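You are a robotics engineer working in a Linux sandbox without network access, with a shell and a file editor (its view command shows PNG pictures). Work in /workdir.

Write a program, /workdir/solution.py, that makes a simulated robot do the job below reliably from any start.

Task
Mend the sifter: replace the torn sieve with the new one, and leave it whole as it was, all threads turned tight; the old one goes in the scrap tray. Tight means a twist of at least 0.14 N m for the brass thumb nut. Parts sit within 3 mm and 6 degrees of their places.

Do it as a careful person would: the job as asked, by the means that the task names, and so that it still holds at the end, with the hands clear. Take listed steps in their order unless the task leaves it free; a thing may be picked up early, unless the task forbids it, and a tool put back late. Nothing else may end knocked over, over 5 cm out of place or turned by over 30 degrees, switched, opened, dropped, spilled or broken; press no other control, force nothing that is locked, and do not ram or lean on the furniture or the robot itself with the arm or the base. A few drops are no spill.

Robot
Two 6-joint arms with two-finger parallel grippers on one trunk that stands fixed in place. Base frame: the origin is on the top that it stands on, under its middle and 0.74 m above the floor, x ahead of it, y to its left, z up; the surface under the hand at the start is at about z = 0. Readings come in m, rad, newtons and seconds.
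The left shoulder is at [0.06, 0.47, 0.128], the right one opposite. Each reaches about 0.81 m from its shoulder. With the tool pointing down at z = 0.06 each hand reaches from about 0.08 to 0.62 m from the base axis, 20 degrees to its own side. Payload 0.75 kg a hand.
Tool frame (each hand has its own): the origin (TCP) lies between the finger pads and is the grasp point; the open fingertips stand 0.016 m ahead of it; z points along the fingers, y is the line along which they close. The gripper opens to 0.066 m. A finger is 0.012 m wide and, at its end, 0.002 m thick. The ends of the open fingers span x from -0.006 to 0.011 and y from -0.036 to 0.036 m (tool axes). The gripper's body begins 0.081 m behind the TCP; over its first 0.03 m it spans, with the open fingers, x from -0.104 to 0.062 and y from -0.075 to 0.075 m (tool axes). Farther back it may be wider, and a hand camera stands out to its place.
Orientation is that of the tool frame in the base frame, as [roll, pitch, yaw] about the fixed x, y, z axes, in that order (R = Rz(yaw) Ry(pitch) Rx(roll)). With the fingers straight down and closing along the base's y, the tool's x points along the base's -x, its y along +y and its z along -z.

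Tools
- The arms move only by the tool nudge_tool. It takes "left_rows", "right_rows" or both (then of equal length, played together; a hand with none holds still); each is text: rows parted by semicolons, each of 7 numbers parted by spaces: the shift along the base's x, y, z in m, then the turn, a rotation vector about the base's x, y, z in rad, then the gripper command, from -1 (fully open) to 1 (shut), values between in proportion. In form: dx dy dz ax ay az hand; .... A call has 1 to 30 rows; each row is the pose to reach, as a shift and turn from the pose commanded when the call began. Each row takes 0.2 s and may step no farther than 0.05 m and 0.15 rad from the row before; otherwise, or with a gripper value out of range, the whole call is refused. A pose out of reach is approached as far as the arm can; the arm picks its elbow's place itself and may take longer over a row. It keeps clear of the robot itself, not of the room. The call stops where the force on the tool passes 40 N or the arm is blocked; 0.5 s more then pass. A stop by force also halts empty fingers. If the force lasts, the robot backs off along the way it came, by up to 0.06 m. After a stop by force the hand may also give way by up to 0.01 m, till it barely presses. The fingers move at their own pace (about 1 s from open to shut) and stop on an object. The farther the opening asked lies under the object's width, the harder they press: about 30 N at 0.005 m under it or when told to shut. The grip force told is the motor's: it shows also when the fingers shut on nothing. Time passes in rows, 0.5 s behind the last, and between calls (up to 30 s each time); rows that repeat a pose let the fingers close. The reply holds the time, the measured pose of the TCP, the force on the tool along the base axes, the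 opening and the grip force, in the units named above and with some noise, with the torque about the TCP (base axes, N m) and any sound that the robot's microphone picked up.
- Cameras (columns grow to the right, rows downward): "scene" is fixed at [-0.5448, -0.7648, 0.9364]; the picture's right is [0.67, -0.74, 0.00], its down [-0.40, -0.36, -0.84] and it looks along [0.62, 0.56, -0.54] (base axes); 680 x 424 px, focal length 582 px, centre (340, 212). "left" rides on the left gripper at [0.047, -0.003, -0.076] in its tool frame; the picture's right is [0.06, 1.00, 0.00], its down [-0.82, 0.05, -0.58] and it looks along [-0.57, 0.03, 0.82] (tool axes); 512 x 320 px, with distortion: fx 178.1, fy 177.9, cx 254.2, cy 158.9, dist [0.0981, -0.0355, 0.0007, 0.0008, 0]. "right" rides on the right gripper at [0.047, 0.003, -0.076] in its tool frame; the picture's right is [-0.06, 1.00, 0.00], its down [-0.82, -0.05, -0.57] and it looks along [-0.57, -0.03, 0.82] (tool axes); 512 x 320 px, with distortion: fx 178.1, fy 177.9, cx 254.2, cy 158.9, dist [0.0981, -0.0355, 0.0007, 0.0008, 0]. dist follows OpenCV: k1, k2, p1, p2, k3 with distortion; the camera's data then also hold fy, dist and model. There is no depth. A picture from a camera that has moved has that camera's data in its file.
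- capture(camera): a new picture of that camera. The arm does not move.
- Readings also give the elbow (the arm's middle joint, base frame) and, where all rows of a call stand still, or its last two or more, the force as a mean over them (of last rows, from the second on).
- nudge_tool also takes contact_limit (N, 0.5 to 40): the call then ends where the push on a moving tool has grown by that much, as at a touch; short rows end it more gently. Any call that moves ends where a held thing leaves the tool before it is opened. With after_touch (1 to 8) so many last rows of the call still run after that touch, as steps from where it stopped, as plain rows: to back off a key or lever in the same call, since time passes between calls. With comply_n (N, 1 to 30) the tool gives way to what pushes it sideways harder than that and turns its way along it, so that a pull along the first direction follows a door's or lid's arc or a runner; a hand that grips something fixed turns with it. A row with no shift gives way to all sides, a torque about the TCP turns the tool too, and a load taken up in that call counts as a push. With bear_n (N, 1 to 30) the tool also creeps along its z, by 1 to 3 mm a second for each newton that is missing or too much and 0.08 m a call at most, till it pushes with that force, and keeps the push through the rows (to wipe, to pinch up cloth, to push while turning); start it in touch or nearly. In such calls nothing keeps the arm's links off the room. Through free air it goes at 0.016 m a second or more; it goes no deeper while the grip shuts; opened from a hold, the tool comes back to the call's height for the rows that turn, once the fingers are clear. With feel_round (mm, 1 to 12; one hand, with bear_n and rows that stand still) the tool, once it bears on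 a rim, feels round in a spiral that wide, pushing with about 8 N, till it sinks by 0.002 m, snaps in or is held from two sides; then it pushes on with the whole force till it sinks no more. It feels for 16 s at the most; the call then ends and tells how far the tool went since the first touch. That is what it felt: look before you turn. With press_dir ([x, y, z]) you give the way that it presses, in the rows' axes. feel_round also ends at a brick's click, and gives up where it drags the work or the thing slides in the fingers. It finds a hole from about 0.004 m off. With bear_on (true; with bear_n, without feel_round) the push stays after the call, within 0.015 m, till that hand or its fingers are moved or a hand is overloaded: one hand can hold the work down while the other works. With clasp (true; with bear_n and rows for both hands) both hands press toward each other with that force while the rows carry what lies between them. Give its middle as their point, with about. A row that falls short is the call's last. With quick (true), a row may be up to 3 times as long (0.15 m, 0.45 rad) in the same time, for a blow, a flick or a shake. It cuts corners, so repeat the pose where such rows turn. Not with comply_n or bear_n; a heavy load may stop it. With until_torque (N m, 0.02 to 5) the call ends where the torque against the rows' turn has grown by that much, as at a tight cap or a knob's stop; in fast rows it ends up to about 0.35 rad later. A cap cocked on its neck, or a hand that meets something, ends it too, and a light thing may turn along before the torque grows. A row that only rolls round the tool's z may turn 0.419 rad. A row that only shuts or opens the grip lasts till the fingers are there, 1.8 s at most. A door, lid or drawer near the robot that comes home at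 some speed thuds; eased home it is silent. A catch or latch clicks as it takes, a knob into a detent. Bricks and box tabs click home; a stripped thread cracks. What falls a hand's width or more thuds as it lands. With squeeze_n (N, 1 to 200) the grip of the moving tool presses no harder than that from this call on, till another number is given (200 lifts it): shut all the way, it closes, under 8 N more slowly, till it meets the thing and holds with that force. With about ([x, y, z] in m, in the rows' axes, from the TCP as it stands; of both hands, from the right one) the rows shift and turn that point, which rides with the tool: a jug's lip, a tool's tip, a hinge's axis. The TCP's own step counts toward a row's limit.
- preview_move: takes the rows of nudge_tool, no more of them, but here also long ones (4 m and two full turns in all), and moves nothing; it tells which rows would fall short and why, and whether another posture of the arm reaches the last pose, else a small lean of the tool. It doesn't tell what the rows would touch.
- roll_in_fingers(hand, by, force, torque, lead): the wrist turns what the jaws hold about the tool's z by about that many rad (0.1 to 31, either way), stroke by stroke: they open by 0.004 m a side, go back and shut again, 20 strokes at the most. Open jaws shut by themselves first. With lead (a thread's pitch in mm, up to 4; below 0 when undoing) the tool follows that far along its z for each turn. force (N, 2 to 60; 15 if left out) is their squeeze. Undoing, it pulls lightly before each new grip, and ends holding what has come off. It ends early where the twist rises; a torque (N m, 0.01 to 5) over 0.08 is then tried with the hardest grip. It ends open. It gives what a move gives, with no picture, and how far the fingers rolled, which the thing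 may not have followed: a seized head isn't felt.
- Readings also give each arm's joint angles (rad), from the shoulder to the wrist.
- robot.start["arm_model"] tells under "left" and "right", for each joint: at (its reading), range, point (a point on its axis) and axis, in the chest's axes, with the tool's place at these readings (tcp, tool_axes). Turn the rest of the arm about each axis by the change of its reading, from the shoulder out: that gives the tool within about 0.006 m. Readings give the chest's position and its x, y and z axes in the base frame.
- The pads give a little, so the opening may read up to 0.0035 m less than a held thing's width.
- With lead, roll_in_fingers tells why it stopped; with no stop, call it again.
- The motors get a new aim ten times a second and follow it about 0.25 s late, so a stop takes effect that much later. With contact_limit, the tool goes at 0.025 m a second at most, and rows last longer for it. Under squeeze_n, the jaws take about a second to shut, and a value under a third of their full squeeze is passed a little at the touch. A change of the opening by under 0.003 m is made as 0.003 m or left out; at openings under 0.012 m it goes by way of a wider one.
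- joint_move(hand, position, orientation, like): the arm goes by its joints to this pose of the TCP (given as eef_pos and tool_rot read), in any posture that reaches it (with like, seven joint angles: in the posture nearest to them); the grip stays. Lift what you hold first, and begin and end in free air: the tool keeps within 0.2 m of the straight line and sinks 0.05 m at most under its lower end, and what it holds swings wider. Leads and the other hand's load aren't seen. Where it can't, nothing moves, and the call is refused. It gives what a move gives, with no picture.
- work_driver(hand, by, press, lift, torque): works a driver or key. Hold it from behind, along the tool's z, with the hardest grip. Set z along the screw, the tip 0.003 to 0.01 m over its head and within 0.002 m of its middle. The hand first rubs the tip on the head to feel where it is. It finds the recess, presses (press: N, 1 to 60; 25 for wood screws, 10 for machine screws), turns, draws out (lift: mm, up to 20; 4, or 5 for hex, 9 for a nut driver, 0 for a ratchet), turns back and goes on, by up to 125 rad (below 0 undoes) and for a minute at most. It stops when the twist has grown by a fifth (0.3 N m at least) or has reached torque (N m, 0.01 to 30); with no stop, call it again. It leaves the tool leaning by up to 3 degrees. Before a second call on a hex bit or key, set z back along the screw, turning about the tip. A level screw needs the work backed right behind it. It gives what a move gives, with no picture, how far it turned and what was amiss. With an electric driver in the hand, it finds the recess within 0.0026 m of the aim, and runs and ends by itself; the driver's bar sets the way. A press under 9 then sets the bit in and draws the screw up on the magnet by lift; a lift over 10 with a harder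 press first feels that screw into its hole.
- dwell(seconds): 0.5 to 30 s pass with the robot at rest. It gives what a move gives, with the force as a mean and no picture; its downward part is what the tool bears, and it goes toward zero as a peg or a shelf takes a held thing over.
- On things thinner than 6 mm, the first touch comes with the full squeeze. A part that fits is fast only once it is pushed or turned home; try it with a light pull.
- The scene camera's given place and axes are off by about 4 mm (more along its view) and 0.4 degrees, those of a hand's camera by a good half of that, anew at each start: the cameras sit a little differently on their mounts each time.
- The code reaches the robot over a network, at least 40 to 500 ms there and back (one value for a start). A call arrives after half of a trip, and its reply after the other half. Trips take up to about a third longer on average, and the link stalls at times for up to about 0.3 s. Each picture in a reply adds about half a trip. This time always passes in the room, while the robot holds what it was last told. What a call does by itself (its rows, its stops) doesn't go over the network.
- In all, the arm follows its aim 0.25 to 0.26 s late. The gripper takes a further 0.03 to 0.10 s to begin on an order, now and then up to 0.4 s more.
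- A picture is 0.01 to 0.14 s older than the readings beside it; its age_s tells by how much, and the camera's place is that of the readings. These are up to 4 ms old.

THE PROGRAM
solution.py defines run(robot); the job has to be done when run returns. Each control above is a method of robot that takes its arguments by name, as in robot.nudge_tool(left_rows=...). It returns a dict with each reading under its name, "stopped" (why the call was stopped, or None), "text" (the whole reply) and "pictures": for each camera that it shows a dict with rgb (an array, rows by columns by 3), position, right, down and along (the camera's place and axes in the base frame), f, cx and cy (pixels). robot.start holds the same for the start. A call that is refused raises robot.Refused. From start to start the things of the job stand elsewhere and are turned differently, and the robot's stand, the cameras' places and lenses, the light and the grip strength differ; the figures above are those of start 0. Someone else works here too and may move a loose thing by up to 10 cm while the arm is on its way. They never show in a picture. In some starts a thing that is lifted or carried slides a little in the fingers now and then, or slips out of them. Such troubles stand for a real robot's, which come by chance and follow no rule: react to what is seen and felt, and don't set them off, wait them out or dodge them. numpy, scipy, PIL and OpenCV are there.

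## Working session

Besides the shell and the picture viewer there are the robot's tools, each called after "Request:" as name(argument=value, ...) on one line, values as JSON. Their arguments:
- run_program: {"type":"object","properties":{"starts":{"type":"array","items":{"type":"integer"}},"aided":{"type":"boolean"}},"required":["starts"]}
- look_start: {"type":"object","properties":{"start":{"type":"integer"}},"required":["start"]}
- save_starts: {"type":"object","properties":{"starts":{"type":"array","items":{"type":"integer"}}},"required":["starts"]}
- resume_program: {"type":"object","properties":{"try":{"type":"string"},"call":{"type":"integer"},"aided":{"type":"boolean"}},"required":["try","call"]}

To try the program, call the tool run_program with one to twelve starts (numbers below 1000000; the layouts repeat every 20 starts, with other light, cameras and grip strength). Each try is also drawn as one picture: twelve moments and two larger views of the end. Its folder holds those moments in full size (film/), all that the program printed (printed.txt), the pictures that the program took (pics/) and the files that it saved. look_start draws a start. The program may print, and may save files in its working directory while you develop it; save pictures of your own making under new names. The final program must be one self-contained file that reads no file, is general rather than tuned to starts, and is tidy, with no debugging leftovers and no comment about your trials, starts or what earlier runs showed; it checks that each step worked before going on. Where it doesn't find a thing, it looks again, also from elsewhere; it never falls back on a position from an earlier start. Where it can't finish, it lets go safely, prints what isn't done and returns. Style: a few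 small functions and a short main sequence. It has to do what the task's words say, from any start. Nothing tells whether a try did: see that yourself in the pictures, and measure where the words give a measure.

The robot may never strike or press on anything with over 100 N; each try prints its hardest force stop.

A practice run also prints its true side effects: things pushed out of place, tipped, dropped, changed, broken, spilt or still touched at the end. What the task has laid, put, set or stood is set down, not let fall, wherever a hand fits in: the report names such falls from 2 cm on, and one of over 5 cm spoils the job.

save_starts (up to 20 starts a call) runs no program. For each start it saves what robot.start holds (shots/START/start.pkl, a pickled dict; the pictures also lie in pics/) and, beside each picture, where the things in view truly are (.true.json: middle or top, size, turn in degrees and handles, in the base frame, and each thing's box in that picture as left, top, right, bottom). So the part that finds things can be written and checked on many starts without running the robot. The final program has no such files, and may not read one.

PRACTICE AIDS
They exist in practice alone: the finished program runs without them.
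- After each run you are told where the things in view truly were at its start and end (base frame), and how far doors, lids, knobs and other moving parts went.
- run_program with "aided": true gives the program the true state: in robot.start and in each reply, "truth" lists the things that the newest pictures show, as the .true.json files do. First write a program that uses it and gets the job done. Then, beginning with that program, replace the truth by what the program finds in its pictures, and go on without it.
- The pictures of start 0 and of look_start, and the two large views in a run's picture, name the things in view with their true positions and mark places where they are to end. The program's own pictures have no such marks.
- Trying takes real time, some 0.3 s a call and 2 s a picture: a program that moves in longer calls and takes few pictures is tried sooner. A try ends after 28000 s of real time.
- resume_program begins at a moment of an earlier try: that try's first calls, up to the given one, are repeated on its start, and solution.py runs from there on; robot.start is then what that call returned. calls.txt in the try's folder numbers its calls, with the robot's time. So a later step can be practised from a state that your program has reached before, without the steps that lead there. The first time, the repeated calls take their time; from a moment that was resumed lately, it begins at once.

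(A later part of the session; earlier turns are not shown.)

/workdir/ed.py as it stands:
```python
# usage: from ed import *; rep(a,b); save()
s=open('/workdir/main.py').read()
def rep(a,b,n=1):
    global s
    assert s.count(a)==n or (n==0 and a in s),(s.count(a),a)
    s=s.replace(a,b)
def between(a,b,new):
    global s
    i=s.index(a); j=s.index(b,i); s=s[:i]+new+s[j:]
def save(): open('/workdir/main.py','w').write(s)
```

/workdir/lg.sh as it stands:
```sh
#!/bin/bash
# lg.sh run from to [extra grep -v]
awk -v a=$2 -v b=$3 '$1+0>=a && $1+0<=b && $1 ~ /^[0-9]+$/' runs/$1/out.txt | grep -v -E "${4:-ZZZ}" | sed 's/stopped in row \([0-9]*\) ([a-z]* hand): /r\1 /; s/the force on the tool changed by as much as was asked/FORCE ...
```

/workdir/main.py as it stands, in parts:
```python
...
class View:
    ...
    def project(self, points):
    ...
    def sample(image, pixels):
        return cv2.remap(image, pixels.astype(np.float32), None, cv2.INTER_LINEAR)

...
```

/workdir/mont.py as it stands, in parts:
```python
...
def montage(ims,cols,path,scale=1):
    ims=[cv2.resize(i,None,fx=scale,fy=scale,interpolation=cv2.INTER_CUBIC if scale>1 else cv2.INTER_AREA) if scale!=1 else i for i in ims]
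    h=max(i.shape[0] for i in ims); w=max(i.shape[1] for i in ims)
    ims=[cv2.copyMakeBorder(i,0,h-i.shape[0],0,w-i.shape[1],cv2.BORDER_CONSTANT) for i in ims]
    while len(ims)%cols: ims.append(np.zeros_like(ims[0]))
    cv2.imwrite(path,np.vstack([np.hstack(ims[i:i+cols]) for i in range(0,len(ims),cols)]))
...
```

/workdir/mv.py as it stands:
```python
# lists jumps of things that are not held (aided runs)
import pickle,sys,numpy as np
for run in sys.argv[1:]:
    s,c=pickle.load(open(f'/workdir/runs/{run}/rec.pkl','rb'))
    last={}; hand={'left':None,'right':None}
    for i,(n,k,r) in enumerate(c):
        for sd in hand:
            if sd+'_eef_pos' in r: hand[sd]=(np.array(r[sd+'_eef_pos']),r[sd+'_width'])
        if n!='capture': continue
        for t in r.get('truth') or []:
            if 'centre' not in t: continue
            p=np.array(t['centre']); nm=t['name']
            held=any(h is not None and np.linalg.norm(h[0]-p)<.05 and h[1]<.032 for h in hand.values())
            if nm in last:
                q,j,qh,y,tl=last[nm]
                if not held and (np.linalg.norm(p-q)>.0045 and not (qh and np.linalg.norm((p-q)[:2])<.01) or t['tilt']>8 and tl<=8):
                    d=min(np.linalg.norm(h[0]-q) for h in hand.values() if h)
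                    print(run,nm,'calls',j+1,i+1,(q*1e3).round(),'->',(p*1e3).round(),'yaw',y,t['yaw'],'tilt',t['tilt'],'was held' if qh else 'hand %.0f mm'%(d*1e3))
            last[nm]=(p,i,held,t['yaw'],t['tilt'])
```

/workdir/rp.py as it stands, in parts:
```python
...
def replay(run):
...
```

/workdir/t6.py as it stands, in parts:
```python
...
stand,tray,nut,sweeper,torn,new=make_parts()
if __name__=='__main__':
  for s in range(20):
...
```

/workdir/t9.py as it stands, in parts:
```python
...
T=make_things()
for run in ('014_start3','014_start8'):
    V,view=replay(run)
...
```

Request:
run_program(starts=[0,1,4,5,6,9,10,13], aided=true)

```text
start 0: the program ran to its end; ended at 634 s after 407 calls; force stops 0; side effects: none; picture: runs/016_start0/film.png
truly, at the start (base frame, m): new sieve middle [0.241, 0.305, 0.02], turned 139.0 degrees; yellow sweeper middle [0.315, 0.092, 0.104], turned -90.0 degrees; brass thumb nut middle [0.315, 0.09, 0.132], turned -90.0 degrees; torn sieve middle [0.315, 0.09, 0.084], turned -90.0 degrees; scrap tray top [0.32, -0.13, 0.004], turned -90.0 degrees; sifter stand middle [0.315, 0.09, 0.068], turned -90.0 degrees; filling nozzle middle [0.261, 0.454, 0.025], turned -65.0 degrees; leaflet middle [0.533, 0.085, 0.133], turned -90.0 degrees; black push cap middle [0.375, 0.465, 0.011], turned -90.0 degrees; white piston middle [0.375, 0.55, 0.059], turned -90.0 degrees; pump barrel middle [0.255, 0.55, 0.043], turned -90.0 degrees; gift box left inner wall middle [0.195, -0.761, 0.001], turned to 0.0 degrees (shut 90.0, open 0.0)
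truly, at the end (base frame, m): new sieve middle [0.315, 0.09, 0.084], turned 139.0 degrees; yellow sweeper middle [0.315, 0.092, 0.104], turned -91.0 degrees; brass thumb nut middle [0.315, 0.09, 0.132], turned -2.0 degrees; torn sieve middle [0.319, -0.132, 0.024], turned -90.0 degrees; scrap tray top [0.32, -0.13, 0.004], turned -90.0 degrees; filling nozzle middle [0.261, 0.454, 0.025], turned -65.0 degrees; scrap tray middle [0.32, -0.13, 0.015], turned -90.0 degrees; sifter stand middle [0.315, 0.09, 0.068], turned -90.0 degrees; pump barrel middle [0.255, 0.55, 0.043], turned -90.0 degrees; black push cap middle [0.375, 0.465, 0.011], turned -90.0 degrees; white piston middle [0.375, 0.55, 0.059], turned -90.0 degrees
truly, parts that move: gift box left inner wall turns from 90 (shut) to 0 (open) degrees: 0 at the start, 0 to 0 on the way, 0 at the end

start 1: the program ran to its end; ended at 386 s after 220 calls; force stops 0; side effects: sifter sweeper is still touched; picture: runs/016_start1/film.png
truly, at the start (base frame, m): new sieve middle [0.295, 0.126, 0.02], turned -94.0 degrees; yellow sweeper middle [0.265, -0.058, 0.104], turned -90.0 degrees; brass thumb nut middle [0.265, -0.06, 0.132], turned -90.0 degrees; torn sieve middle [0.265, -0.06, 0.084], turned -90.0 degrees; scrap tray top [0.27, -0.28, 0.004], turned -90.0 degrees; white piston middle [0.325, 0.4, 0.059], turned -90.0 degrees; leaflet middle [0.554, 0.59, 0.133], turned -90.0 degrees; scrap tray middle [0.27, -0.28, 0.015], turned -90.0 degrees; filler base middle [0.295, 0.59, 0.035], turned -90.0 degrees; pump barrel middle [0.205, 0.4, 0.043], turned -90.0 degrees; black push cap middle [0.325, 0.315, 0.011], turned -90.0 degrees; sifter stand middle [0.265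, -0.06, 0.068], turned -90.0 degrees; filling nozzle middle [0.211, 0.304, 0.025], turned -65.0 degrees; cream hopper middle [0.315, 0.8, 0.06], turned -90.0 degrees; leaflet middle [0.529, 0.029, 0.133], turned -76.0 degrees
truly, at the end (base frame, m): new sieve middle [0.295, 0.126, 0.02], turned -94.0 degrees; yellow sweeper middle [0.071, -0.321, 0.05], turned -63.0 degrees; brass thumb nut middle [0.072, -0.173, 0.007], turned 20.0 degrees; torn sieve middle [0.265, -0.06, 0.084], turned -90.0 degrees; scrap tray top [0.27, -0.28, 0.004], turned -90.0 degrees; filling nozzle middle [0.211, 0.304, 0.025], turned -65.0 degrees; pump barrel middle [0.205, 0.4, 0.043], turned -90.0 degrees; scrap tray middle [0.27, -0.28, 0.015], turned -90.0 degrees; white piston middle [0.325, 0.4, 0.059], turned -90.0 degrees; black push cap middle [0.325, 0.315, 0.011], turned -90.0 degrees; sifter stand middle [0.265, -0.06, 0.068], turned -90.0 degrees
Stopped: the sweeper was not found
Not done: the thumb nut is not back on the post and tight
Not done: the sweeper is not back on the new sieve
Not done: the torn sieve is not in the scrap tray
Not done: the new sieve is not in the sifter

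start 4: the program ran to its end; ended at 726 s after 496 calls; force stops 0; side effects: sifter base was pushed out of place; picture: runs/016_start4/film.png
truly, at the start (base frame, m): new sieve middle [0.208, 0.228, 0.02], turned 10.0 degrees; yellow sweeper middle [0.315, 0.042, 0.104], turned -90.0 degrees; brass thumb nut middle [0.315, 0.04, 0.132], turned -90.0 degrees; torn sieve middle [0.315, 0.04, 0.084], turned -90.0 degrees; scrap tray top [0.32, -0.18, 0.004], turned -90.0 degrees; sifter stand middle [0.315, 0.04, 0.068], turned -90.0 degrees; scrap tray middle [0.32, -0.18, 0.015], turned -90.0 degrees; leaflet middle [0.568, 0.024, 0.133], turned -85.0 degrees; filling nozzle middle [0.261, 0.404, 0.025], turned -65.0 degrees; black push cap middle [0.375, 0.415, 0.011], turned -90.0 degrees
truly, at the end (base frame, m): new sieve middle [0.231, 0.053, 0.084], turned 24.0 degrees; yellow sweeper middle [0.231, 0.055, 0.104], turned -90.0 degrees; brass thumb nut middle [0.232, 0.053, 0.132], turned 43.0 degrees; torn sieve middle [0.321, -0.178, 0.024], turned -90.0 degrees; scrap tray top [0.32, -0.18, 0.004], turned -90.0 degrees; filling nozzle middle [0.261, 0.404, 0.025], turned -65.0 degrees; scrap tray middle [0.32, -0.18, 0.015], turned -90.0 degrees; pump barrel middle [0.255, 0.5, 0.043], turned -90.0 degrees; black push cap middle [0.375, 0.415, 0.011], turned -90.0 degrees; sifter stand middle [0.232, 0.053, 0.068], turned -36.0 degrees; white piston middle [0.375, 0.5, 0.059], turned -90.0 degrees

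start 5: the program ran to its end; ended at 691 s after 412 calls; force stops 1, the hardest at 43 N; side effects: none; picture: runs/016_start5/film.png
truly, at the start (base frame, m): new sieve middle [0.289, 0.226, 0.02], turned 2.0 degrees; yellow sweeper middle [0.315, -0.008, 0.104], turned -90.0 degrees; brass thumb nut middle [0.315, -0.01, 0.132], turned -90.0 degrees; torn sieve middle [0.315, -0.01, 0.084], turned -90.0 degrees; scrap tray top [0.32, -0.23, 0.004], turned -90.0 degrees; sifter stand middle [0.315, -0.01, 0.068], turned -90.0 degrees; scrap tray middle [0.32, -0.23, 0.015], turned -90.0 degrees; filling nozzle middle [0.261, 0.354, 0.025], turned -65.0 degrees; black push cap middle [0.375, 0.365, 0.011], turned -90.0 degrees; leaflet middle [0.613, 0.047, 0.133], turned -87.0 degrees; pump barrel middle [0.255, 0.45, 0.043], turned -90.0 degrees; white piston middle [0.375, 0.45, 0.059], turned -90.0 degrees
truly, at the end (base frame, m): new sieve middle [0.314, -0.01, 0.084], turned 32.0 degrees; yellow sweeper middle [0.117, -0.274, 0.044], turned -72.0 degrees; brass thumb nut middle [0.078, -0.206, 0.007], turned 56.0 degrees; torn sieve middle [0.324, -0.228, 0.024], turned -89.0 degrees; scrap tray top [0.32, -0.23, 0.004], turned -90.0 degrees; filling nozzle middle [0.261, 0.354, 0.025], turned -65.0 degrees; pump barrel middle [0.255, 0.45, 0.043], turned -90.0 degrees; scrap tray middle [0.32, -0.23, 0.015], turned -90.0 degrees; black push cap middle [0.375, 0.365, 0.011], turned -90.0 degrees; sifter stand middle [0.315, -0.01, 0.068], turned -90.0 degrees; valve holder middle [0.23, 0.64, 0.009], turned -90.0 degrees
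Stopped: the sweeper was not found
Not done: the thumb nut is not back on the post and tight
Not done: the sweeper is not back on the new sieve

start 6: the program ran to its end; ended at 690 s after 518 calls; force stops 0; side effects: sifter base was pushed out of place; picture: runs/016_start6/film.png
truly, at the start (base frame, m): new sieve middle [0.238, 0.199, 0.02], turned 140.0 degrees; yellow sweeper middle [0.265, -0.008, 0.104], turned -90.0 degrees; brass thumb nut middle [0.265, -0.01, 0.132], turned -90.0 degrees; torn sieve middle [0.265, -0.01, 0.084], turned -90.0 degrees; scrap tray top [0.27, -0.23, 0.004], turned -90.0 degrees; sifter stand middle [0.265, -0.01, 0.068], turned -90.0 degrees; scrap tray middle [0.27, -0.23, 0.015], turned -90.0 degrees; leaflet middle [0.547, -0.085, 0.133], turned -81.0 degrees; filling nozzle middle [0.211, 0.354, 0.025], turned -65.0 degrees; black push cap middle [0.325, 0.365, 0.011], turned -90.0 degrees
truly, at the end (base frame, m): new sieve middle [0.202, 0.007, 0.084], turned 157.0 degrees; yellow sweeper middle [0.202, 0.008, 0.104], turned -89.0 degrees; brass thumb nut middle [0.202, 0.007, 0.132], turned 31.0 degrees; torn sieve middle [0.272, -0.228, 0.024], turned -89.0 degrees; scrap tray top [0.27, -0.23, 0.004], turned -90.0 degrees; pump barrel middle [0.205, 0.45, 0.043], turned -90.0 degrees; scrap tray middle [0.27, -0.23, 0.015], turned -90.0 degrees; white piston middle [0.325, 0.45, 0.059], turned -90.0 degrees; sifter stand middle [0.202, 0.007, 0.068], turned -56.0 degrees; valve holder middle [0.18, 0.64, 0.009], turned -90.0 degrees; filler base middle [0.295, 0.64, 0.035], turned -90.0 degrees

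start 9: the program ran to its end; ended at 585 s after 457 calls; force stops 0; side effects: none; picture: runs/016_start9/film.png
truly, at the start (base frame, m): new sieve middle [0.229, 0.209, 0.02], turned 139.0 degrees; yellow sweeper middle [0.265, -0.008, 0.104], turned -90.0 degrees; brass thumb nut middle [0.265, -0.01, 0.132], turned -90.0 degrees; torn sieve middle [0.265, -0.01, 0.084], turned -90.0 degrees; scrap tray top [0.27, -0.23, 0.004], turned -90.0 degrees; sifter stand middle [0.265, -0.01, 0.068], turned -90.0 degrees; leaflet middle [0.486, -0.075, 0.133], turned -91.0 degrees; scrap tray middle [0.27, -0.23, 0.015], turned -90.0 degrees; filling nozzle middle [0.211, 0.354, 0.025], turned -65.0 degrees; black push cap middle [0.325, 0.365, 0.011], turned -90.0 degrees; pump barrel middle [0.205, 0.45, 0.043], turned -90.0 degrees; white piston middle [0.325, 0.45, 0.059], turned -90.0 degrees
truly, at the end (base frame, m): new sieve middle [0.264, -0.01, 0.084], turned 157.0 degrees; yellow sweeper middle [0.263, -0.007, 0.104], turned -90.0 degrees; brass thumb nut middle [0.264, -0.009, 0.132], turned 22.0 degrees; torn sieve middle [0.27, -0.232, 0.024], turned -91.0 degrees; scrap tray top [0.27, -0.23, 0.004], turned -90.0 degrees; filling nozzle middle [0.211, 0.354, 0.025], turned -65.0 degrees; pump barrel middle [0.205, 0.45, 0.043], turned -90.0 degrees; scrap tray middle [0.27, -0.23, 0.015], turned -90.0 degrees; black push cap middle [0.325, 0.365, 0.011], turned -90.0 degrees; white piston middle [0.325, 0.45, 0.059], turned -90.0 degrees; sifter stand middle [0.264, -0.009, 0.068], turned -89.0 degrees; leaflet middle [0.486, -0.075, 0.133], turned -91.0 degrees

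start 10: the program ran to its end; ended at 739 s after 577 calls; force stops 0; side effects: sifter base was pushed out of place; picture: runs/016_start10/film.png
truly, at the start (base frame, m): new sieve middle [0.286, 0.196, 0.02], turned 112.0 degrees; yellow sweeper middle [0.315, -0.008, 0.104], turned -90.0 degrees; brass thumb nut middle [0.315, -0.01, 0.132], turned -90.0 degrees; torn sieve middle [0.315, -0.01, 0.084], turned -90.0 degrees; scrap tray top [0.32, -0.23, 0.004], turned -90.0 degrees; scrap tray middle [0.32, -0.23, 0.015], turned -90.0 degrees; sifter stand middle [0.315, -0.01, 0.068], turned -90.0 degrees; filling nozzle middle [0.261, 0.354, 0.025], turned -65.0 degrees; leaflet middle [0.609, -0.048, 0.133], turned -96.0 degrees; black push cap middle [0.375, 0.365, 0.011], turned -90.0 degrees; pump barrel middle [0.255, 0.45, 0.043], turned -90.0 degrees; white piston middle [0.375, 0.45, 0.059], turned -90.0 degrees
truly, at the end (base frame, m): new sieve middle [0.23, -0.009, 0.084], turned 116.0 degrees; yellow sweeper middle [0.23, -0.007, 0.104], turned -92.0 degrees; brass thumb nut middle [0.23, -0.009, 0.132], turned -6.0 degrees; torn sieve middle [0.319, -0.231, 0.024], turned -92.0 degrees; scrap tray top [0.32, -0.23, 0.004], turned -90.0 degrees; filling nozzle middle [0.261, 0.354, 0.025], turned -65.0 degrees; pump barrel middle [0.255, 0.45, 0.043], turned -90.0 degrees; scrap tray middle [0.32, -0.23, 0.015], turned -90.0 degrees; black push cap middle [0.375, 0.365, 0.011], turned -90.0 degrees; white piston middle [0.375, 0.45, 0.059], turned -90.0 degrees; sifter stand middle [0.23, -0.009, 0.068], turned -56.0 degrees

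start 13: the program ran to its end; ended at 522 s after 335 calls; force stops 0; side effects: none; picture: runs/016_start13/film.png
truly, at the start (base frame, m): new sieve middle [0.305, 0.153, 0.02], turned -80.0 degrees; yellow sweeper middle [0.315, -0.058, 0.104], turned -90.0 degrees; brass thumb nut middle [0.315, -0.06, 0.132], turned -90.0 degrees; torn sieve middle [0.315, -0.06, 0.084], turned -90.0 degrees; scrap tray top [0.32, -0.28, 0.004], turned -90.0 degrees; white piston middle [0.375, 0.4, 0.059], turned -90.0 degrees; sifter stand middle [0.315, -0.06, 0.068], turned -90.0 degrees; filler base middle [0.345, 0.59, 0.035], turned -90.0 degrees; pump barrel middle [0.255, 0.4, 0.043], turned -90.0 degrees; scrap tray middle [0.32, -0.28, 0.015], turned -90.0 degrees; leaflet middle [0.604, 0.59, 0.133], turned -90.0 degrees; black push cap middle [0.375, 0.315, 0.011], turned -90.0 degrees; filling nozzle middle [0.261, 0.304, 0.025], turned -65.0 degrees; leaflet middle [0.553, -0.077, 0.133], turned -92.0 degrees; cream hopper middle [0.365, 0.8, 0.06], turned -90.0 degrees
truly, at the end (base frame, m): new sieve middle [0.252, 0.158, 0.024], turned 21.0 degrees; yellow sweeper middle [0.114, -0.279, 0.044], turned -103.0 degrees; brass thumb nut middle [0.063, -0.209, 0.007], turned 16.0 degrees; torn sieve middle [0.318, -0.282, 0.024], turned -85.0 degrees; scrap tray top [0.32, -0.28, 0.004], turned -90.0 degrees; filling nozzle middle [0.261, 0.304, 0.025], turned -65.0 degrees; pump barrel middle [0.255, 0.4, 0.043], turned -90.0 degrees; scrap tray middle [0.32, -0.28, 0.015], turned -90.0 degrees; white piston middle [0.375, 0.4, 0.059], turned -90.0 degrees; black push cap middle [0.375, 0.315, 0.011], turned -90.0 degrees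; sifter stand middle [0.292, -0.054, 0.068], turned -75.0 degrees; filler base middle [0.345, 0.59, 0.035], turned -90.0 degrees
Stopped: the new sieve could not be brought to its place
Not done: the thumb nut is not back on the post and tight
Not done: the sweeper is not back on the new sieve
Not done: the new sieve is not in the sifter
```

```bash
cd /workdir; cp main.py main_016.py; for s in 0 1 4 5 6 9 10 13; do echo "== $s"; python3 mv.py 016_start$s | grep -v leaflet | cut -c11-150 | head -12; grep -E "SLIPPED|SOUND" runs/016_start$s/out.txt | cut -c1-120 | head -8; done
```

```text
== 0
== 1
== 4
 sifter stand calls 235 237 [315.  40.  68.] -> [229.  49.  71.] yaw -90.0 -36.0 tilt 4 hand 122 mm
 sifter stand calls 237 245 [229.  49.  71.] -> [232.  53.  68.] yaw -36.0 -36.0 tilt 0 hand 140 mm
== 5
219   325 SLIPPED new sieve [ 287.   228.1  121.4]
== 6
 sifter stand calls 257 259 [265. -10.  68.] -> [202.   7.  68.] yaw -90.0 -56.0 tilt 0 hand 140 mm
225   309 SLIPPED new sieve [ 237.   194.9  125.1]
240   327     SOUND heard: thud
240   327 SLIPPED new sieve [ 240.9  199.4  175. ]
== 9
== 10
0 sifter stand calls 228 230 [315. -10.  68.] -> [226. -11.  71.] yaw -90.0 -56.0 tilt 4 hand 116 mm
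0 sifter stand calls 230 236 [226. -11.  71.] -> [230.  -9.  68.] yaw -56.0 -56.0 tilt 0 hand 136 mm
0 brass thumb nut calls 523 538 [230.  -9. 132.] -> [226. -11. 133.] yaw -6.0 -6.0 tilt 2 hand 26 mm
0 brass thumb nut calls 538 552 [226. -11. 133.] -> [230.  -9. 132.] yaw -6.0 -6.0 tilt 0 hand 16 mm
== 13
3 yellow sweeper calls 154 158 [ 108. -303.   45.] -> [ 114. -279.   44.] yaw -104.0 -103.0 tilt 51 was held
3 new sieve calls 267 269 [389. -61. 161.] -> [274.  96.  29.] yaw -82.0 -12.0 tilt 149 was held
3 sifter stand calls 267 269 [315. -60.  68.] -> [292. -54.  68.] yaw -90.0 -75.0 tilt 0 hand 135 mm
3 new sieve calls 269 274 [274.  96.  29.] -> [252. 158.  24.] yaw -12.0 21.0 tilt 146 hand 220 mm
270   430 SLIPPED new sieve [315.3 -55.7 176.8]
279   442 SLIPPED new sieve [293.  -51.8  94. ]
288   455 SLIPPED new sieve [293.3 -54.7  91.9]
300   471 SLIPPED new sieve [293.4 -55.2  96.6]
309   483 SLIPPED new sieve [293.2 -53.8  93.7]
319   496 SLIPPED new sieve [293.2 -55.7  97.2]
328   509 SLIPPED new sieve [293.1 -54.8  95.5]
```

```bash
cd /workdir && ./lg.sh 016_start4 222 240 | cut -c1-150; echo; ./lg.sh 016_start13 140 160 "settled"; echo;  ./lg.sh 016_start13 255 280 "settled"
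```

```text
223 330 T new [208, 228, 20] 10.0 0 sweeper [72, 299, 34] -88.0 0 nut [69, 159, 7] 58.0 0 torn [321, -178, 24] -90.0 0
223 330 glimpse new sieve s 1.00 [205.01 223.91 36.25] 0
225 332 T new [208, 228, 20] 10.0 0 sweeper [72, 299, 34] -88.0 0 nut [69, 159, 7] 58.0 0 torn [321, -178, 24] -90.0 0
225 332 glimpse new sieve s 1.00 [205.01 225.91 36.25] 0
225 332 measure new sieve q 0.98 [206.75 227.12 36.73] [-0.11 -0.28 0. ]
227 334 T new [208, 228, 20] 10.0 0 sweeper [72, 299, 34] -88.0 0 nut [69, 159, 7] 58.0 0 torn [321, -178, 24] -90.0 0
227 334 glimpse new sieve s 1.00 [206.75 225.12 36.25] 0
227 334 measure new sieve q 0.98 [206.87 227.64 37.22] [-0.05 -0.26 0. ]
227 334 pick new sieve left [206.87 224.64 33.72]
229 337 settled [-0.13 0.64 -0.98] [-0.06 -0.26 0.22]
231 339 T new [207, 228, 20] 10.0 0 sweeper [72, 299, 34] -88.0 0 nut [69, 159, 7] 58.0 0 torn [321, -178, 24] -90.0 0
231 339 held new sieve q 1.00 [4.74 -0.04 -2.71] [0.04 -0.41 0. ] w 0.0270
233 343 T new [207, 233, 171] 11.0 0 sweeper [72, 299, 34] -88.0 0 nut [69, 159, 7] 58.0 0 torn [321, -178, 24] -90.0 0
233 343 held new sieve q 0.93 [4.85 -0.04 -2.66] [-0.19 -0.52 0.8 ] w 0.0270
235 346 T new [385, 36, 159] 11.0 1 sweeper [72, 299, 34] -88.0 0 nut [69, 159, 7] 58.0 0 torn [321, -178, 24] -90.0 0
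235 346 held new sieve q 0.88 [4.75 0.06 -2.74] [0.57 0.43 0.29] w 0.0270
235 346 measure sifter q 1.00 [316.57 40.77 101.25] [-0. 0. -0.]
237 348 T new [286, 57, 171] 24.0 13 sweeper [72, 299, 34] -88.0 0 nut [69, 159, 7] 58.0 0 torn [321, -178, 24] -90.0 0
237 348 held new sieve q 0.53 [4.84 -2.36 -2.72] [0.24 -5.13 3.44] w 0.0280
237 348 measure sifter q 0.00 [316.57 40.77 101.25] [-0. 0. -0.]

143 231 T new [305, 153, 20] -80.0 0 sweeper [315, -58, 104] -90.0 0 nut [63, -209, 7] 16.0 0 torn [315, -60, 84] -90.0 0
143 231 held sweeper q 0.86 [3.05 0.22 6.37] [-0.02 -0.2 2.76] w 0.0270
146 236 T new [305, 153, 20] -80.0 0 sweeper [314, -58, 186] -93.0 3 nut [63, -209, 7] 16.0 0 torn [315, -60, 84] -90.0 0
146 236 held sweeper q 0.95 [1.96 0.21 8.1 ] [-0.55 0.06 -0.12] w 0.0270
149 241 T new [305, 153, 20] -80.0 0 sweeper [99, -308, 83] -94.0 4 nut [63, -209, 7] 16.0 0 torn [315, -60, 84] -90.0 0
149 241 held sweeper q 0.90 [2.04 0.13 7.95] [-0.99 -0.01 0.16] w 0.0270
151 245 stopped: r4 FORCE (line) [111.3 -304.2 67.1] [-0.2, 2.4, -2.8]
152 245 T new [305, 153, 20] -80.0 0 sweeper [101, -308, 45] -99.0 30 nut [63, -209, 7] 16.0 0 torn [315, -60, 84] -90.0 0
152 245 held sweeper q 0.86 [-0.45 -0.14 5.71] [-28.32 -0.65 -4.73] w 0.0273
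152 245 lowered 8 short 9.8 [-0.2, 2.4, -2.8]
154 247 T new [305, 153, 20] -80.0 0 sweeper [108, -303, 45] -104.0 26 nut [63, -209, 7] 16.0 0 torn [315, -60, 84] -90.0 0
154 247 held sweeper q 0.62 [-3.4 2.02 7.7 ] [-24.41 -4.84 -9.93] w 0.0273
154 247 lowered 13 short 6.8 [-0.7, 0.8, 7.5]
158 253 T new [305, 153, 20] -80.0 0 sweeper [114, -279, 44] -103.0 51 nut [63, -209, 7] 16.0 0 torn [315, -60, 84] -90.0 0
158 253 glimpse sweeper s 0.83 [108. -284. 51.63] 130
158 253 measure sweeper q 0.26 [109.6 -272.15 31.58] [-0.02 -0.02 131.1 ]
160 256 T new [305, 153, 20] -80.0 0 sweeper [114, -279, 44] -103.0 51 nut [63, -209, 7] 16.0 0 torn [315, -60, 84] -90.0 0
160 256 glimpse sweeper s 0.74 [131.33 -295.67 51.63] -20

256 409 T new [305, 153, 20] -80.0 0 sweeper [114, -279, 44] -103.0 51 nut [63, -209, 7] 16.0 0 torn [318, -282, 24] -85.0 0
256 409 glimpse new sieve s 1.00 [304.21 152.94 38.68] 0
256 409 measure new sieve q 0.95 [306.82 152.73 39.98] [0.07 0.77 -0. ]
256 409 pick new sieve left [306.82 152.5 37.13]
263 418 T new [308, 152, 20] -80.0 0 sweeper [114, -279, 44] -103.0 51 nut [63, -209, 7] 16.0 0 torn [318, -282, 24] -85.0 0
263 418 held new sieve q 1.00 [-1.73 0.36 -0.93] [0.03 0.37 0. ] w 0.0273
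265 422 T new [305, 152, 169] -82.0 1 sweeper [114, -279, 44] -103.0 51 nut [63, -209, 7] 16.0 0 torn [318, -282, 24] -85.0 0
265 422 held new sieve q 0.91 [-1.69 0.26 -0.81] [0.65 0.56 -0.81] w 0.0273
267 425 T new [389, -61, 161] -82.0 0 sweeper [114, -279, 44] -103.0 51 nut [63, -209, 7] 16.0 0 torn [318, -282, 24] -85.0 0
267 425 held new sieve q 0.97 [-1.68 0.3 -0.91] [0.55 -0.18 0.01] w 0.0273
267 425 measure sifter q 1.00 [316.32 -55.29 102.22] [0. 0. -0.]
268 427 stopped: r6 the arm was blocked (meas) [340.4 -16. 193.2] [-1.4, 5.3, -1.3]
269 427 T new [274, 96, 29] -12.0 149 sweeper [114, -279, 44] -103.0 51 nut [63, -209, 7] 16.0 0 torn [318, -282, 24] -85.0 0
269 427 held new sieve q 0.37 [-1.68 0.3 -0.91] [0.7 -2.88 9.03] w 0.0180
269 427 measure sifter q 0.26 [357.2 -0.55 182.49] [0. -0. 0.]
270 430 SLIPPED new sieve [315.3 -55.7 176.8]
274 434 T new [252, 158, 24] 21.0 146 sweeper [114, -279, 44] -103.0 51 nut [63, -209, 7] 16.0 0 torn [318, -282, 24] -85.0 0
274 434 glimpse sifter s 0.88 [294.32 -53.29 103.28] 0
274 434 measure sifter q 1.00 [294.32 -52.31 103.71] [0.12 -0.04 -0. ]
274 434 level left [294.27 -52.47 103.72] [-1.46 2.04 -0.01]
275 434 T new [252, 158, 24] 21.0 146 sweeper [114, -279, 44] -103.0 51 nut [63, -209, 7] 16.0 0 torn [318, -282, 24] -85.0 0
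275 434 on post? new sieve q 0.65 [-0.36 -0.87 -5.24] -0.0
275 434 pick new sieve left [294.27 -53.42 94.98]
279 442 SLIPPED new sieve [293. -51.8 94. ]
```

View /workdir/runs/016_start4/film.png

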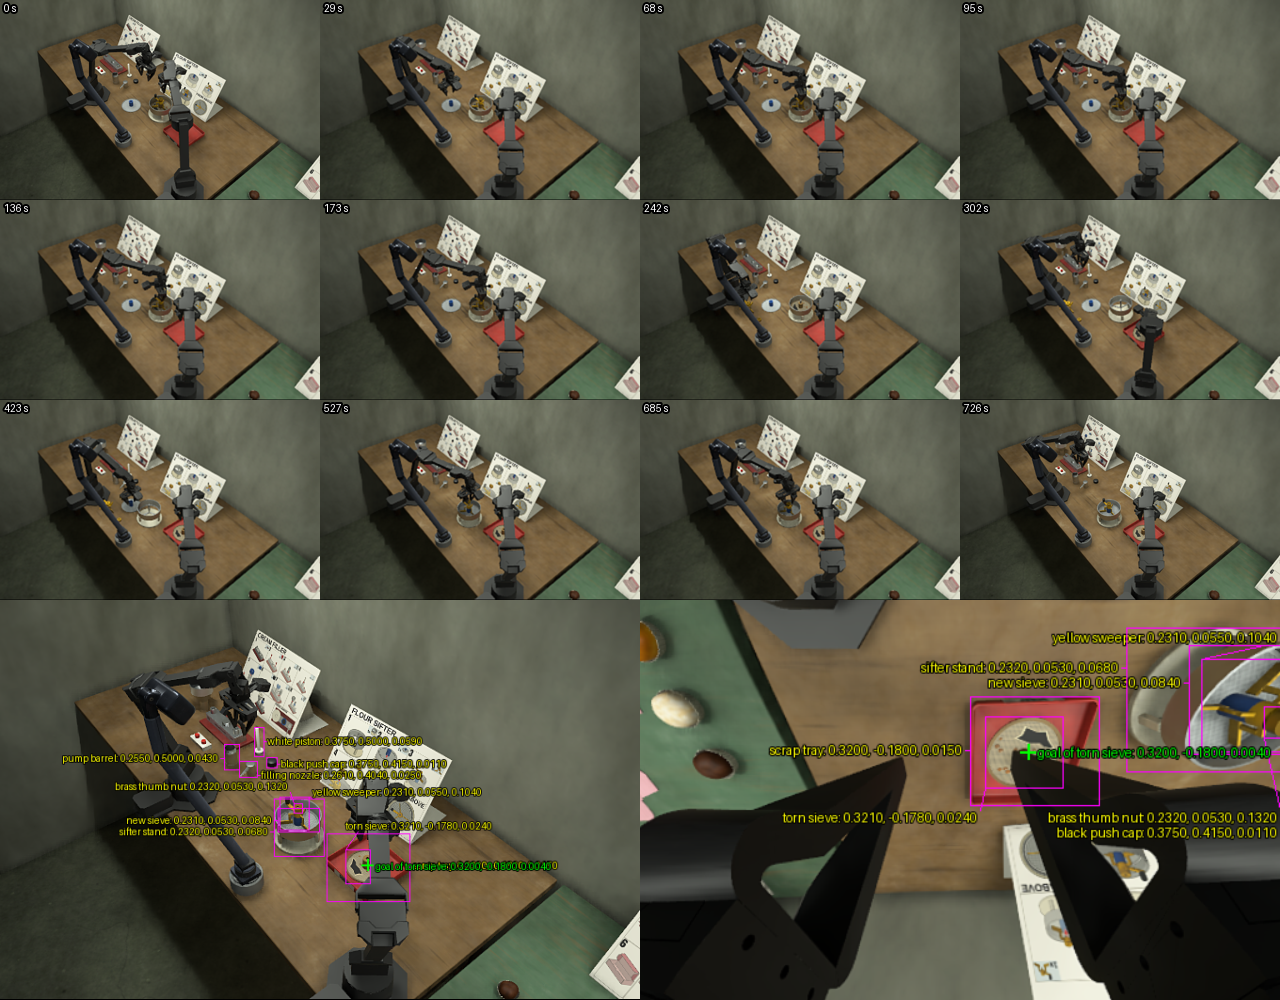

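```bash
cd /workdir && ./lg.sh 016_start5 135 160 "settled" | sed 's/T new.*sweeper/T sw/; s/ nut .*//' ; echo; ./lg.sh 016_start1 128 160 "settled" | sed 's/T new.*sweeper/T sw/; s/ nut .*//' | head -24; echo;  ./lg.sh 016_start5 212 232 "settled" | sed 's/ sweeper \[.*//'; echo;  ./lg.sh 016_start6 220 250 "settled" | sed 's/ sweeper \[.*//'
```

```text
135 215 T sw [315, -8, 104] -90.0 0
135 215 glimpse sifter s 1.16 [312.52 -4.94 105.48] 0
137 217 T sw [315, -8, 104] -90.0 0
137 217 glimpse sifter s 1.19 [310.52 -2.94 105.48] 0
137 217 measure sifter q 0.99 [309.86 -4.63 107. ] [0.02 0.29 0. ]
137 217 level right [310.44 -4.67 106.98] [-2.37 -0.6 -0. ]
139 219 T sw [315, -8, 104] -90.0 0
139 219 glimpse sifter s 0.83 [310.44 -6.67 106.98] 0
139 219 measure sifter q 0.95 [310.75 -5.17 105.51] [-0.12 -0.34 -0. ]
139 219 level right [310.27 -5.01 105.5 ] [-2.26 -0.26 0. ]
140 219 T sw [315, -8, 104] -90.0 0
140 219 on post? sweeper q 0.80 [0.22 -0.03 0.82] -3.1
140 219 pick sweeper right [310.34 -3.69 131.54]
145 225 T sw [314, -8, 104] -91.0 0
145 225 held sweeper q 0.91 [1.53 0.31 4.3 ] [0.14 0.31 -4.05] w 0.0270
148 230 T sw [316, -8, 184] -91.0 0
148 230 held sweeper q 0.99 [1.13 0.26 4.94] [0.1 0.06 -4.23] w 0.0270
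151 235 T sw [125, -305, 82] -86.0 1
151 235 held sweeper q 0.99 [1.45 0.21 4.83] [-0.5 0.6 -0.4] w 0.0270
153 239 stopped: r4 FORCE (line) [119.9 -297.5 59.6] [-0.2, 0.8, 1.9]
154 239 T sw [126, -302, 34] -85.0 0
154 239 held sweeper q 0.99 [1.29 0.2 4.84] [0.44 -0.01 0.32] w 0.0270
154 239 lowered 8 short -0.3 [-0.2, 0.8, 1.9]
158 243 T sw [126, -302, 34] -85.0 0
158 243 glimpse sweeper s 1.32 [118. -300. 54.9] 0
158 243 measure sweeper q 0.92 [118.53 -297.95 53.4 ] [0.07 0.06 0.77]
158 243 STEP scrap torn sieve

129 203 T sw [265, -58, 104] -90.0 0
129 203 glimpse sifter s 1.31 [262.16 -57.06 102.9 ] 0
129 203 measure sifter q 0.94 [261.62 -57.13 102.94] [-0.4 -0.23 -0. ]
129 203 level right [261.15 -56.33 102.93] [-0.87 -0.09 0. ]
131 205 T sw [265, -58, 104] -90.0 0
131 205 glimpse sifter s 1.10 [261.15 -54.33 102.93] 0
131 205 measure sifter q 0.93 [261.9 -56.75 102.77] [0.26 0.28 0. ]
131 205 level right [262.27 -57.1 102.77] [-1.13 -0.37 -0. ]
132 205 T sw [265, -58, 104] -90.0 0
132 205 on post? sweeper q 0.80 [0.14 -0.4 1.69] 2.4
132 205 pick sweeper right [262.14 -54.1 129.36]
138 213 T sw [266, -58, 104] -90.0 0
138 213 held sweeper q 0.78 [3.58 -0.02 6.69] [0.28 -0.37 2.56] w 0.0271
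141 218 T sw [269, -58, 185] -90.0 0
141 218 held sweeper q 0.95 [3.18 0.01 7.42] [0.29 -0.3 2.03] w 0.0271
144 223 T sw [75, -319, 85] -80.0 39
144 223 held sweeper q 0.23 [3.18 0.01 7.42] [-0.27 0.05 -0.04] w 0.0269
146 226 stopped: r3 FORCE (line) [69.6 -304. 71.3] [-0.5, 1.5, 0.0]
147 226 T sw [74, -321, 52] -54.0 65
147 226 held sweeper q 0.31 [3.18 0.01 7.42] [0.58 0.17 0.08] w 0.0258
147 226 lowered 8 short 11.7 [-0.5, 1.5, 0.0]
148 228 stopped: r3 FORCE (line) [69.9 -303.2 71.2] [-0.2, -0.7, 0.4]
149 228 T sw [74, -320, 52] -55.0 65
149 228 held sweeper q 0.29 [3.18 0.01 7.42] [0.81 0.23 0.08] w 0.0258

212 315 T new [289, 226, 20] 2.0 0
212 315 glimpse new sieve s 1.00 [286.96 227.72 44.42] 0
212 315 measure new sieve q 0.96 [287.7 227.37 40.81] [-0.33 -0.93 -0. ]
212 315 pick new sieve left [287.7 225.37 37.69]
218 323 T new [288, 226, 20] 2.0 0
218 323 held new sieve q 1.00 [0.12 -0.03 -4.97] [-0.2 -1.24 0. ] w 0.0272
219 325 stopped: r7 the held thing left the tool (meas) [287. 228.1 121.4] [0.5, -0.5, -1.9]
219 325 SLIPPED new sieve [287. 228.1 121.4]
223 330 T new [285, 229, 20] 8.0 0
223 330 glimpse new sieve s 0.99 [287. 228.1 44.42] 0
225 332 T new [285, 229, 20] 8.0 0
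225 332 glimpse new sieve s 1.00 [283. 230.1 44.42] 0
225 332 measure new sieve q 0.96 [284.1 229.67 41.07] [-0.39 -0.64 0. ]
227 334 T new [285, 229, 20] 8.0 0
227 334 glimpse new sieve s 1.00 [282.1 231.67 44.42] 0
227 334 measure new sieve q 0.95 [283.32 230.11 40.62] [-0.31 -0.93 -0. ]
227 334 pick new sieve left [283.32 228.11 37.5 ]
231 339 T new [283, 230, 20] 8.0 0
231 339 held new sieve q 1.00 [-0.35 -0.2 -4.53] [-0.21 -1.25 0. ] w 0.0267

224 306 T new [239, 198, 21] 140.0 1
224 306 held new sieve q 0.97 [4.42 0.09 -1.18] [-0.64 -0.62 0. ] w 0.0272
225 309 stopped: r7 the held thing left the tool (meas) [237. 194.9 125.1] [0.1, 0.7, -2.7]
225 309 SLIPPED new sieve [237. 194.9 125.1]
229 313 T new [239, 201, 20] 143.0 0
229 313 glimpse new sieve s 0.99 [239. 198.9 37.5] 0
231 315 T new [239, 201, 20] 143.0 0
231 315 glimpse new sieve s 1.00 [239. 198.9 37.5] 0
231 315 measure new sieve q 0.95 [238.6 200.23 38.26] [-0.21 -0.11 0. ]
233 317 T new [239, 201, 20] 143.0 0
233 317 glimpse new sieve s 1.00 [240.6 200.23 37.5 ] 0
233 317 measure new sieve q 0.92 [238.7 200.79 38.21] [-0.2 -0.18 0. ]
233 317 pick new sieve left [238.7 198.12 34.85]
239 324 T new [238, 201, 20] 143.0 0
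239 324 held new sieve q 0.95 [2.15 0.29 -5.49] [-0.11 -0.3 0. ] w 0.0270
240 327 SOUND heard: thud
240 327 stopped: r11 the held thing left the tool (meas) [240.9 199.4 175. ] [-0.7, 0.2, -2.0]
240 327 SLIPPED new sieve [240.9 199.4 175. ]
244 331 T new [246, 199, 20] 149.0 0
244 331 glimpse new sieve s 1.00 [244.9 197.4 37.5] 0
246 333 T new [246, 199, 20] 149.0 0
246 333 glimpse new sieve s 1.00 [244.9 199.4 37.5] 0
246 333 measure new sieve q 0.94 [245.51 198.75 38.26] [-0.21 -0.03 0. ]
248 334 T new [246, 199, 20] 149.0 0
248 334 glimpse new sieve s 1.00 [245.51 196.75 37.5 ] 0
248 334 measure new sieve q 0.91 [245.71 199.13 38.27] [-0.21 -0.16 0. ]
248 334 pick new sieve left [245.71 196.46 34.91]
```

```bash
cd /workdir && cat > ortho.py <<'E'
from rp import *
def ortho(v,z,x0=-.1,x1=.5,y0=-.6,y1=.6,res=.001):
    xs=np.arange(x1,x0,-res); ys=np.arange(y1,y0,-res)
    G=np.stack(np.broadcast_arrays(xs[:,None],ys[None],z),-1); px=v.project(G)
    im=v.sample(v.rgb,px)*(v.sample(v.clear,px)>.5)[...,None]*((G-v.place)@v.axes[:,2]>.02)[...,None]
    im=np.ascontiguousarray(im[...,::-1]).astype(np.uint8)
    for x in np.arange(round(x0,1),x1,.1):
        for y in np.arange(round(y0,1),y1,.1):
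            p=(int((y1-y)/res),int((x1-x)/res)); cv2.drawMarker(im,p,(0,255,0),0,8); cv2.putText(im,'%.1f,%.1f'%(x,y),p,0,.35,(0,255,0))
    return im
if __name__=='__main__':
    ims=[]
    for run,i in (('014_start3',277),('014_start3',293),('014_start3',236)):
        V,view=replay(run); ims.append(ortho(view(i),V[i]['floor'],-.1,.4,-.6,0))
    mont.montage(ims,3,'tmp/m.png')
E
python3 ortho.py
```

```text
(no output)
```

View /workdir/tmp/m.png

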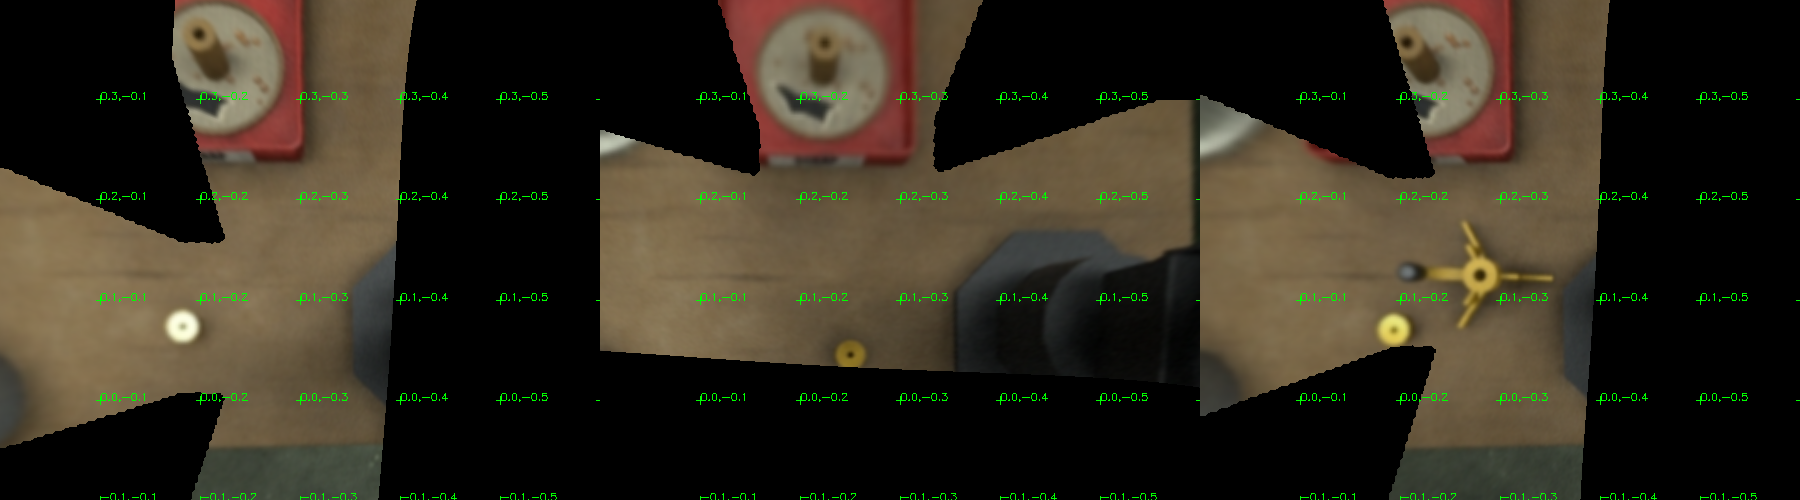

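```bash
cd /workdir && grep -n "STEP" runs/016_start5/out.txt | cut -c1-60; ./lg.sh 016_start5 278 310 "settled" | sed 's/T new.*sweeper/T sw/; s/ nut .*//' | tail -n 32; for s in 0 9 4 6 10; do echo == $s; grep -E "screw|twist|undo" runs/016_start$s/out.txt | tail -n 12 | awk '{$1=$1};1' | cut -c1-100; done
```

```text
37: 33    55 STEP take_off thumb nut
116:132   210 STEP take_off sweeper
144:158   243 STEP scrap torn sieve
192:205   307 STEP put_on new sieve
262:261   398 STEP put_on sweeper
279 425 T sw [308, -8, 176] -94.0 6
279 425 held sweeper q 0.96 [-0.67 0.17 2.44] [-0.41 -1.62 -7.15] w 0.0269
279 425 measure sifter q 0.66 [301.3 -6.31 104.83] [-0. 0. 0.]
286 433 T sw [310, -7, 140] -89.0 5
286 433 held sweeper q 0.90 [-0.81 0.14 2.55] [0.5 -0.54 -3.18] w 0.0269
286 433 measure sifter q 0.67 [302.17 -4.29 103.42] [-0. 0. 0.]
294 442 T sw [309, -6, 137] -89.0 4
294 442 held sweeper q 0.94 [-1.16 -0.21 2.11] [-0.07 -0.13 -2.94] w 0.0269
294 442 measure sifter q 0.68 [303.97 -3.64 100.65] [-0. 0. 0.]
295 443 stopped: r3 FORCE (line) [302.9 -5.1 159.3] [-1.7, -3.5, -0.7]
296 443 T sw [309, -7, 136] -89.0 4
296 443 held sweeper q 0.99 [-1.13 0.27 3.18] [-0.12 -0.21 -3.35] w 0.0269
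296 443 lowered 8 short 36.2 [-1.7, -3.5, -0.7]
297 445 stopped: r5 FORCE (line) [302.5 -5.4 160.2] [-2.3, -4.7, -1.3]
298 445 T sw [308, -8, 138] -91.0 9
298 445 held sweeper q 0.68 [-5.36 0.21 6.02] [-0.61 -2.37 -4.96] w 0.0269
298 445 lowered 13 short 34.7 [-2.3, -4.7, -1.3]
299 464 felt 1.353, -0.579]
300 466 stopped: r6 FORCE (line) [306.4 -0.6 148.9] [-0.7, -3.1, -2.3]
301 466 T sw [312, -6, 131] -105.0 64
301 466 held sweeper q 0.35 [-5.36 0.21 6.02] [1.87 -2.6 -3.66] w 0.0269
301 466 lowered 8 short 23.7 [-0.7, -3.1, -2.3]
302 469 stopped: r7 FORCE (line) [301.9 2.2 140.2] [1.4, 2.5, 0.2]
303 469 T sw [308, -3, 122] -107.0 68
303 469 held sweeper q 0.36 [-5.36 0.21 6.02] [2.35 -1.29 -3.09] w 0.0269
303 469 lowered 13 short 15.1 [1.4, 2.5, 0.2]
306 473 T sw [312, -15, 189] -106.0 70
306 473 held sweeper q 0.37 [-5.36 0.21 6.02] [-0.08 0.08 -3.26] w 0.0269
306 473 measure sifter q 0.63 [301.97 -6.56 107.19] [0. 0. 0.]
== 0
326 496 screw 1 rise 5.4 wound 2.57 w 0.0274 [0.05, 0.05, 0.08] [1.3, -2.5, 7.8]
334 512 screw 2 rise 4.6 wound 2.57 w 0.0255 [0.0, 0.04, 0.06] [1.1, -3.3, 4.9]
344 528 screw 3 rise 3.9 wound 2.56 w 0.0273 [0.01, 0.08, 0.09] [1.2, -3.9, 3.6]
355 548 screw 4 rise 3.0 wound 2.56 w 0.0255 [0.0, 0.17, 0.08] [0.3, -1.6, 6.5]
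364 564 screw 5 rise 2.8 wound 2.56 w 0.0274 [0.04, 0.13, 0.09] [-2.6, 0.5, 5.8]
372 579 screw 6 rise 1.8 wound 2.57 w 0.0256 [-0.02, 0.03, 0.13] [-0.1, -1.4, 4.2]
382 594 twist 0.05 wound -2.49 w 0.0270
383 595 twist 0.06 wound -2.42 w 0.0270
384 597 twist 0.08 wound -2.35 w 0.0270
385 599 twist 0.06 wound -2.28 w 0.0270
387 602 screw 7 rise 0.6 wound 0.32 w 0.0253 [0.02, -0.05, -0.28] [-4.0, 6.3, 5.4]
398 618 twist 0.30 wound -2.54 w 0.0270
== 9
406 516 screw 5 rise 1.7 wound 2.57 w 0.0256 [-0.06, -0.01, 0.06] [2.2, 3.8, 2.9]
417 529 twist 0.06 wound -2.51 w 0.0269
418 530 twist 0.09 wound -2.44 w 0.0269
419 532 twist 0.04 wound -2.36 w 0.0269
420 533 twist 0.09 wound -2.30 w 0.0269
422 537 screw 6 rise 0.9 wound 2.57 w 0.0262 [0.0, 0.0, 0.02] [2.9, 5.5, 6.3]
434 552 twist 0.06 wound -2.51 w 0.0269
435 553 twist 0.07 wound -2.44 w 0.0269
436 554 twist 0.03 wound -2.37 w 0.0269
437 556 twist 0.04 wound -2.29 w 0.0269
439 560 screw 7 rise 0.4 wound 2.19 w 0.0234 [0.23, -0.19, -0.19] [-1.1, 1.8, -0.4]
448 571 twist 0.50 wound -2.54 w 0.0262
== 4
460 673 twist 0.08 wound -2.29 w 0.0254
462 677 screw 7 rise 0.6 wound 0.04 w 0.0258 [0.13, -0.11, -0.29] [1.8, -2.1, 3.0]
472 690 twist 0.17 wound -2.57 w 0.0269
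473 692 twist -0.12 wound -2.49 w 0.0262
474 693 twist -0.03 wound -2.42 w 0.0258
475 695 twist 0.11 wound -2.35 w 0.0253
477 697 screw 8 rise -0.1 wound -2.22 w 0.0258 [-0.18, -0.03, -0.06] [-0.7, -1.9, -2.5]
483 704 twist 0.14 wound -2.55 w 0.0269
484 706 twist 0.09 wound -2.47 w 0.0264
485 707 twist -0.04 wound -2.40 w 0.0258
486 709 twist 0.16 wound -2.33 w 0.0253
487 711 twist 0.35 wound -2.27 w 0.0251
== 6
478 634 twist 0.03 wound -2.53 w 0.0270
479 635 twist 0.06 wound -2.46 w 0.0270
480 637 twist 0.06 wound -2.39 w 0.0270
481 638 twist 0.06 wound -2.32 w 0.0270
483 642 screw 6 rise 1.0 wound 2.60 w 0.0272 [-0.03, 0.03, 0.08] [-0.2, -1.1, 0.5]
494 657 twist 0.04 wound -2.54 w 0.0253
495 658 twist 0.04 wound -2.47 w 0.0253
496 660 twist 0.05 wound -2.40 w 0.0253
497 661 twist 0.06 wound -2.33 w 0.0253
499 664 screw 7 rise 0.2 wound -1.35 w 0.0253 [0.07, -0.04, -0.17] [-0.3, -1.0, 0.3]
508 674 twist 0.20 wound -2.54 w 0.0270
509 676 twist 0.33 wound -2.47 w 0.0270
== 10
530 682 twist 0.25 wound -2.57 w 0.0269
531 683 twist 0.03 wound -2.49 w 0.0265
532 684 twist 0.02 wound -2.42 w 0.0257
533 686 twist 0.12 wound -2.36 w 0.0254
535 689 screw 12 rise -0.7 wound -1.25 w 0.0125 [-0.06, 0.03, 0.02] [-0.7, -0.8, 2.1]
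549 703 screw 13 rise 1.7 wound -1.98 w 0.0269 [0.05, -0.02, -0.09] [-0.3, -0.5, 2.8]
563 718 twist 0.00 wound -2.58 w 0.0265
564 719 twist 0.07 wound -2.51 w 0.0257
565 720 twist 0.10 wound -2.44 w 0.0254
566 722 twist 0.19 wound -2.37 w 0.0250
567 723 twist 0.17 wound -2.30 w 0.0246
568 724 twist 0.37 wound -2.24 w 0.0250
```

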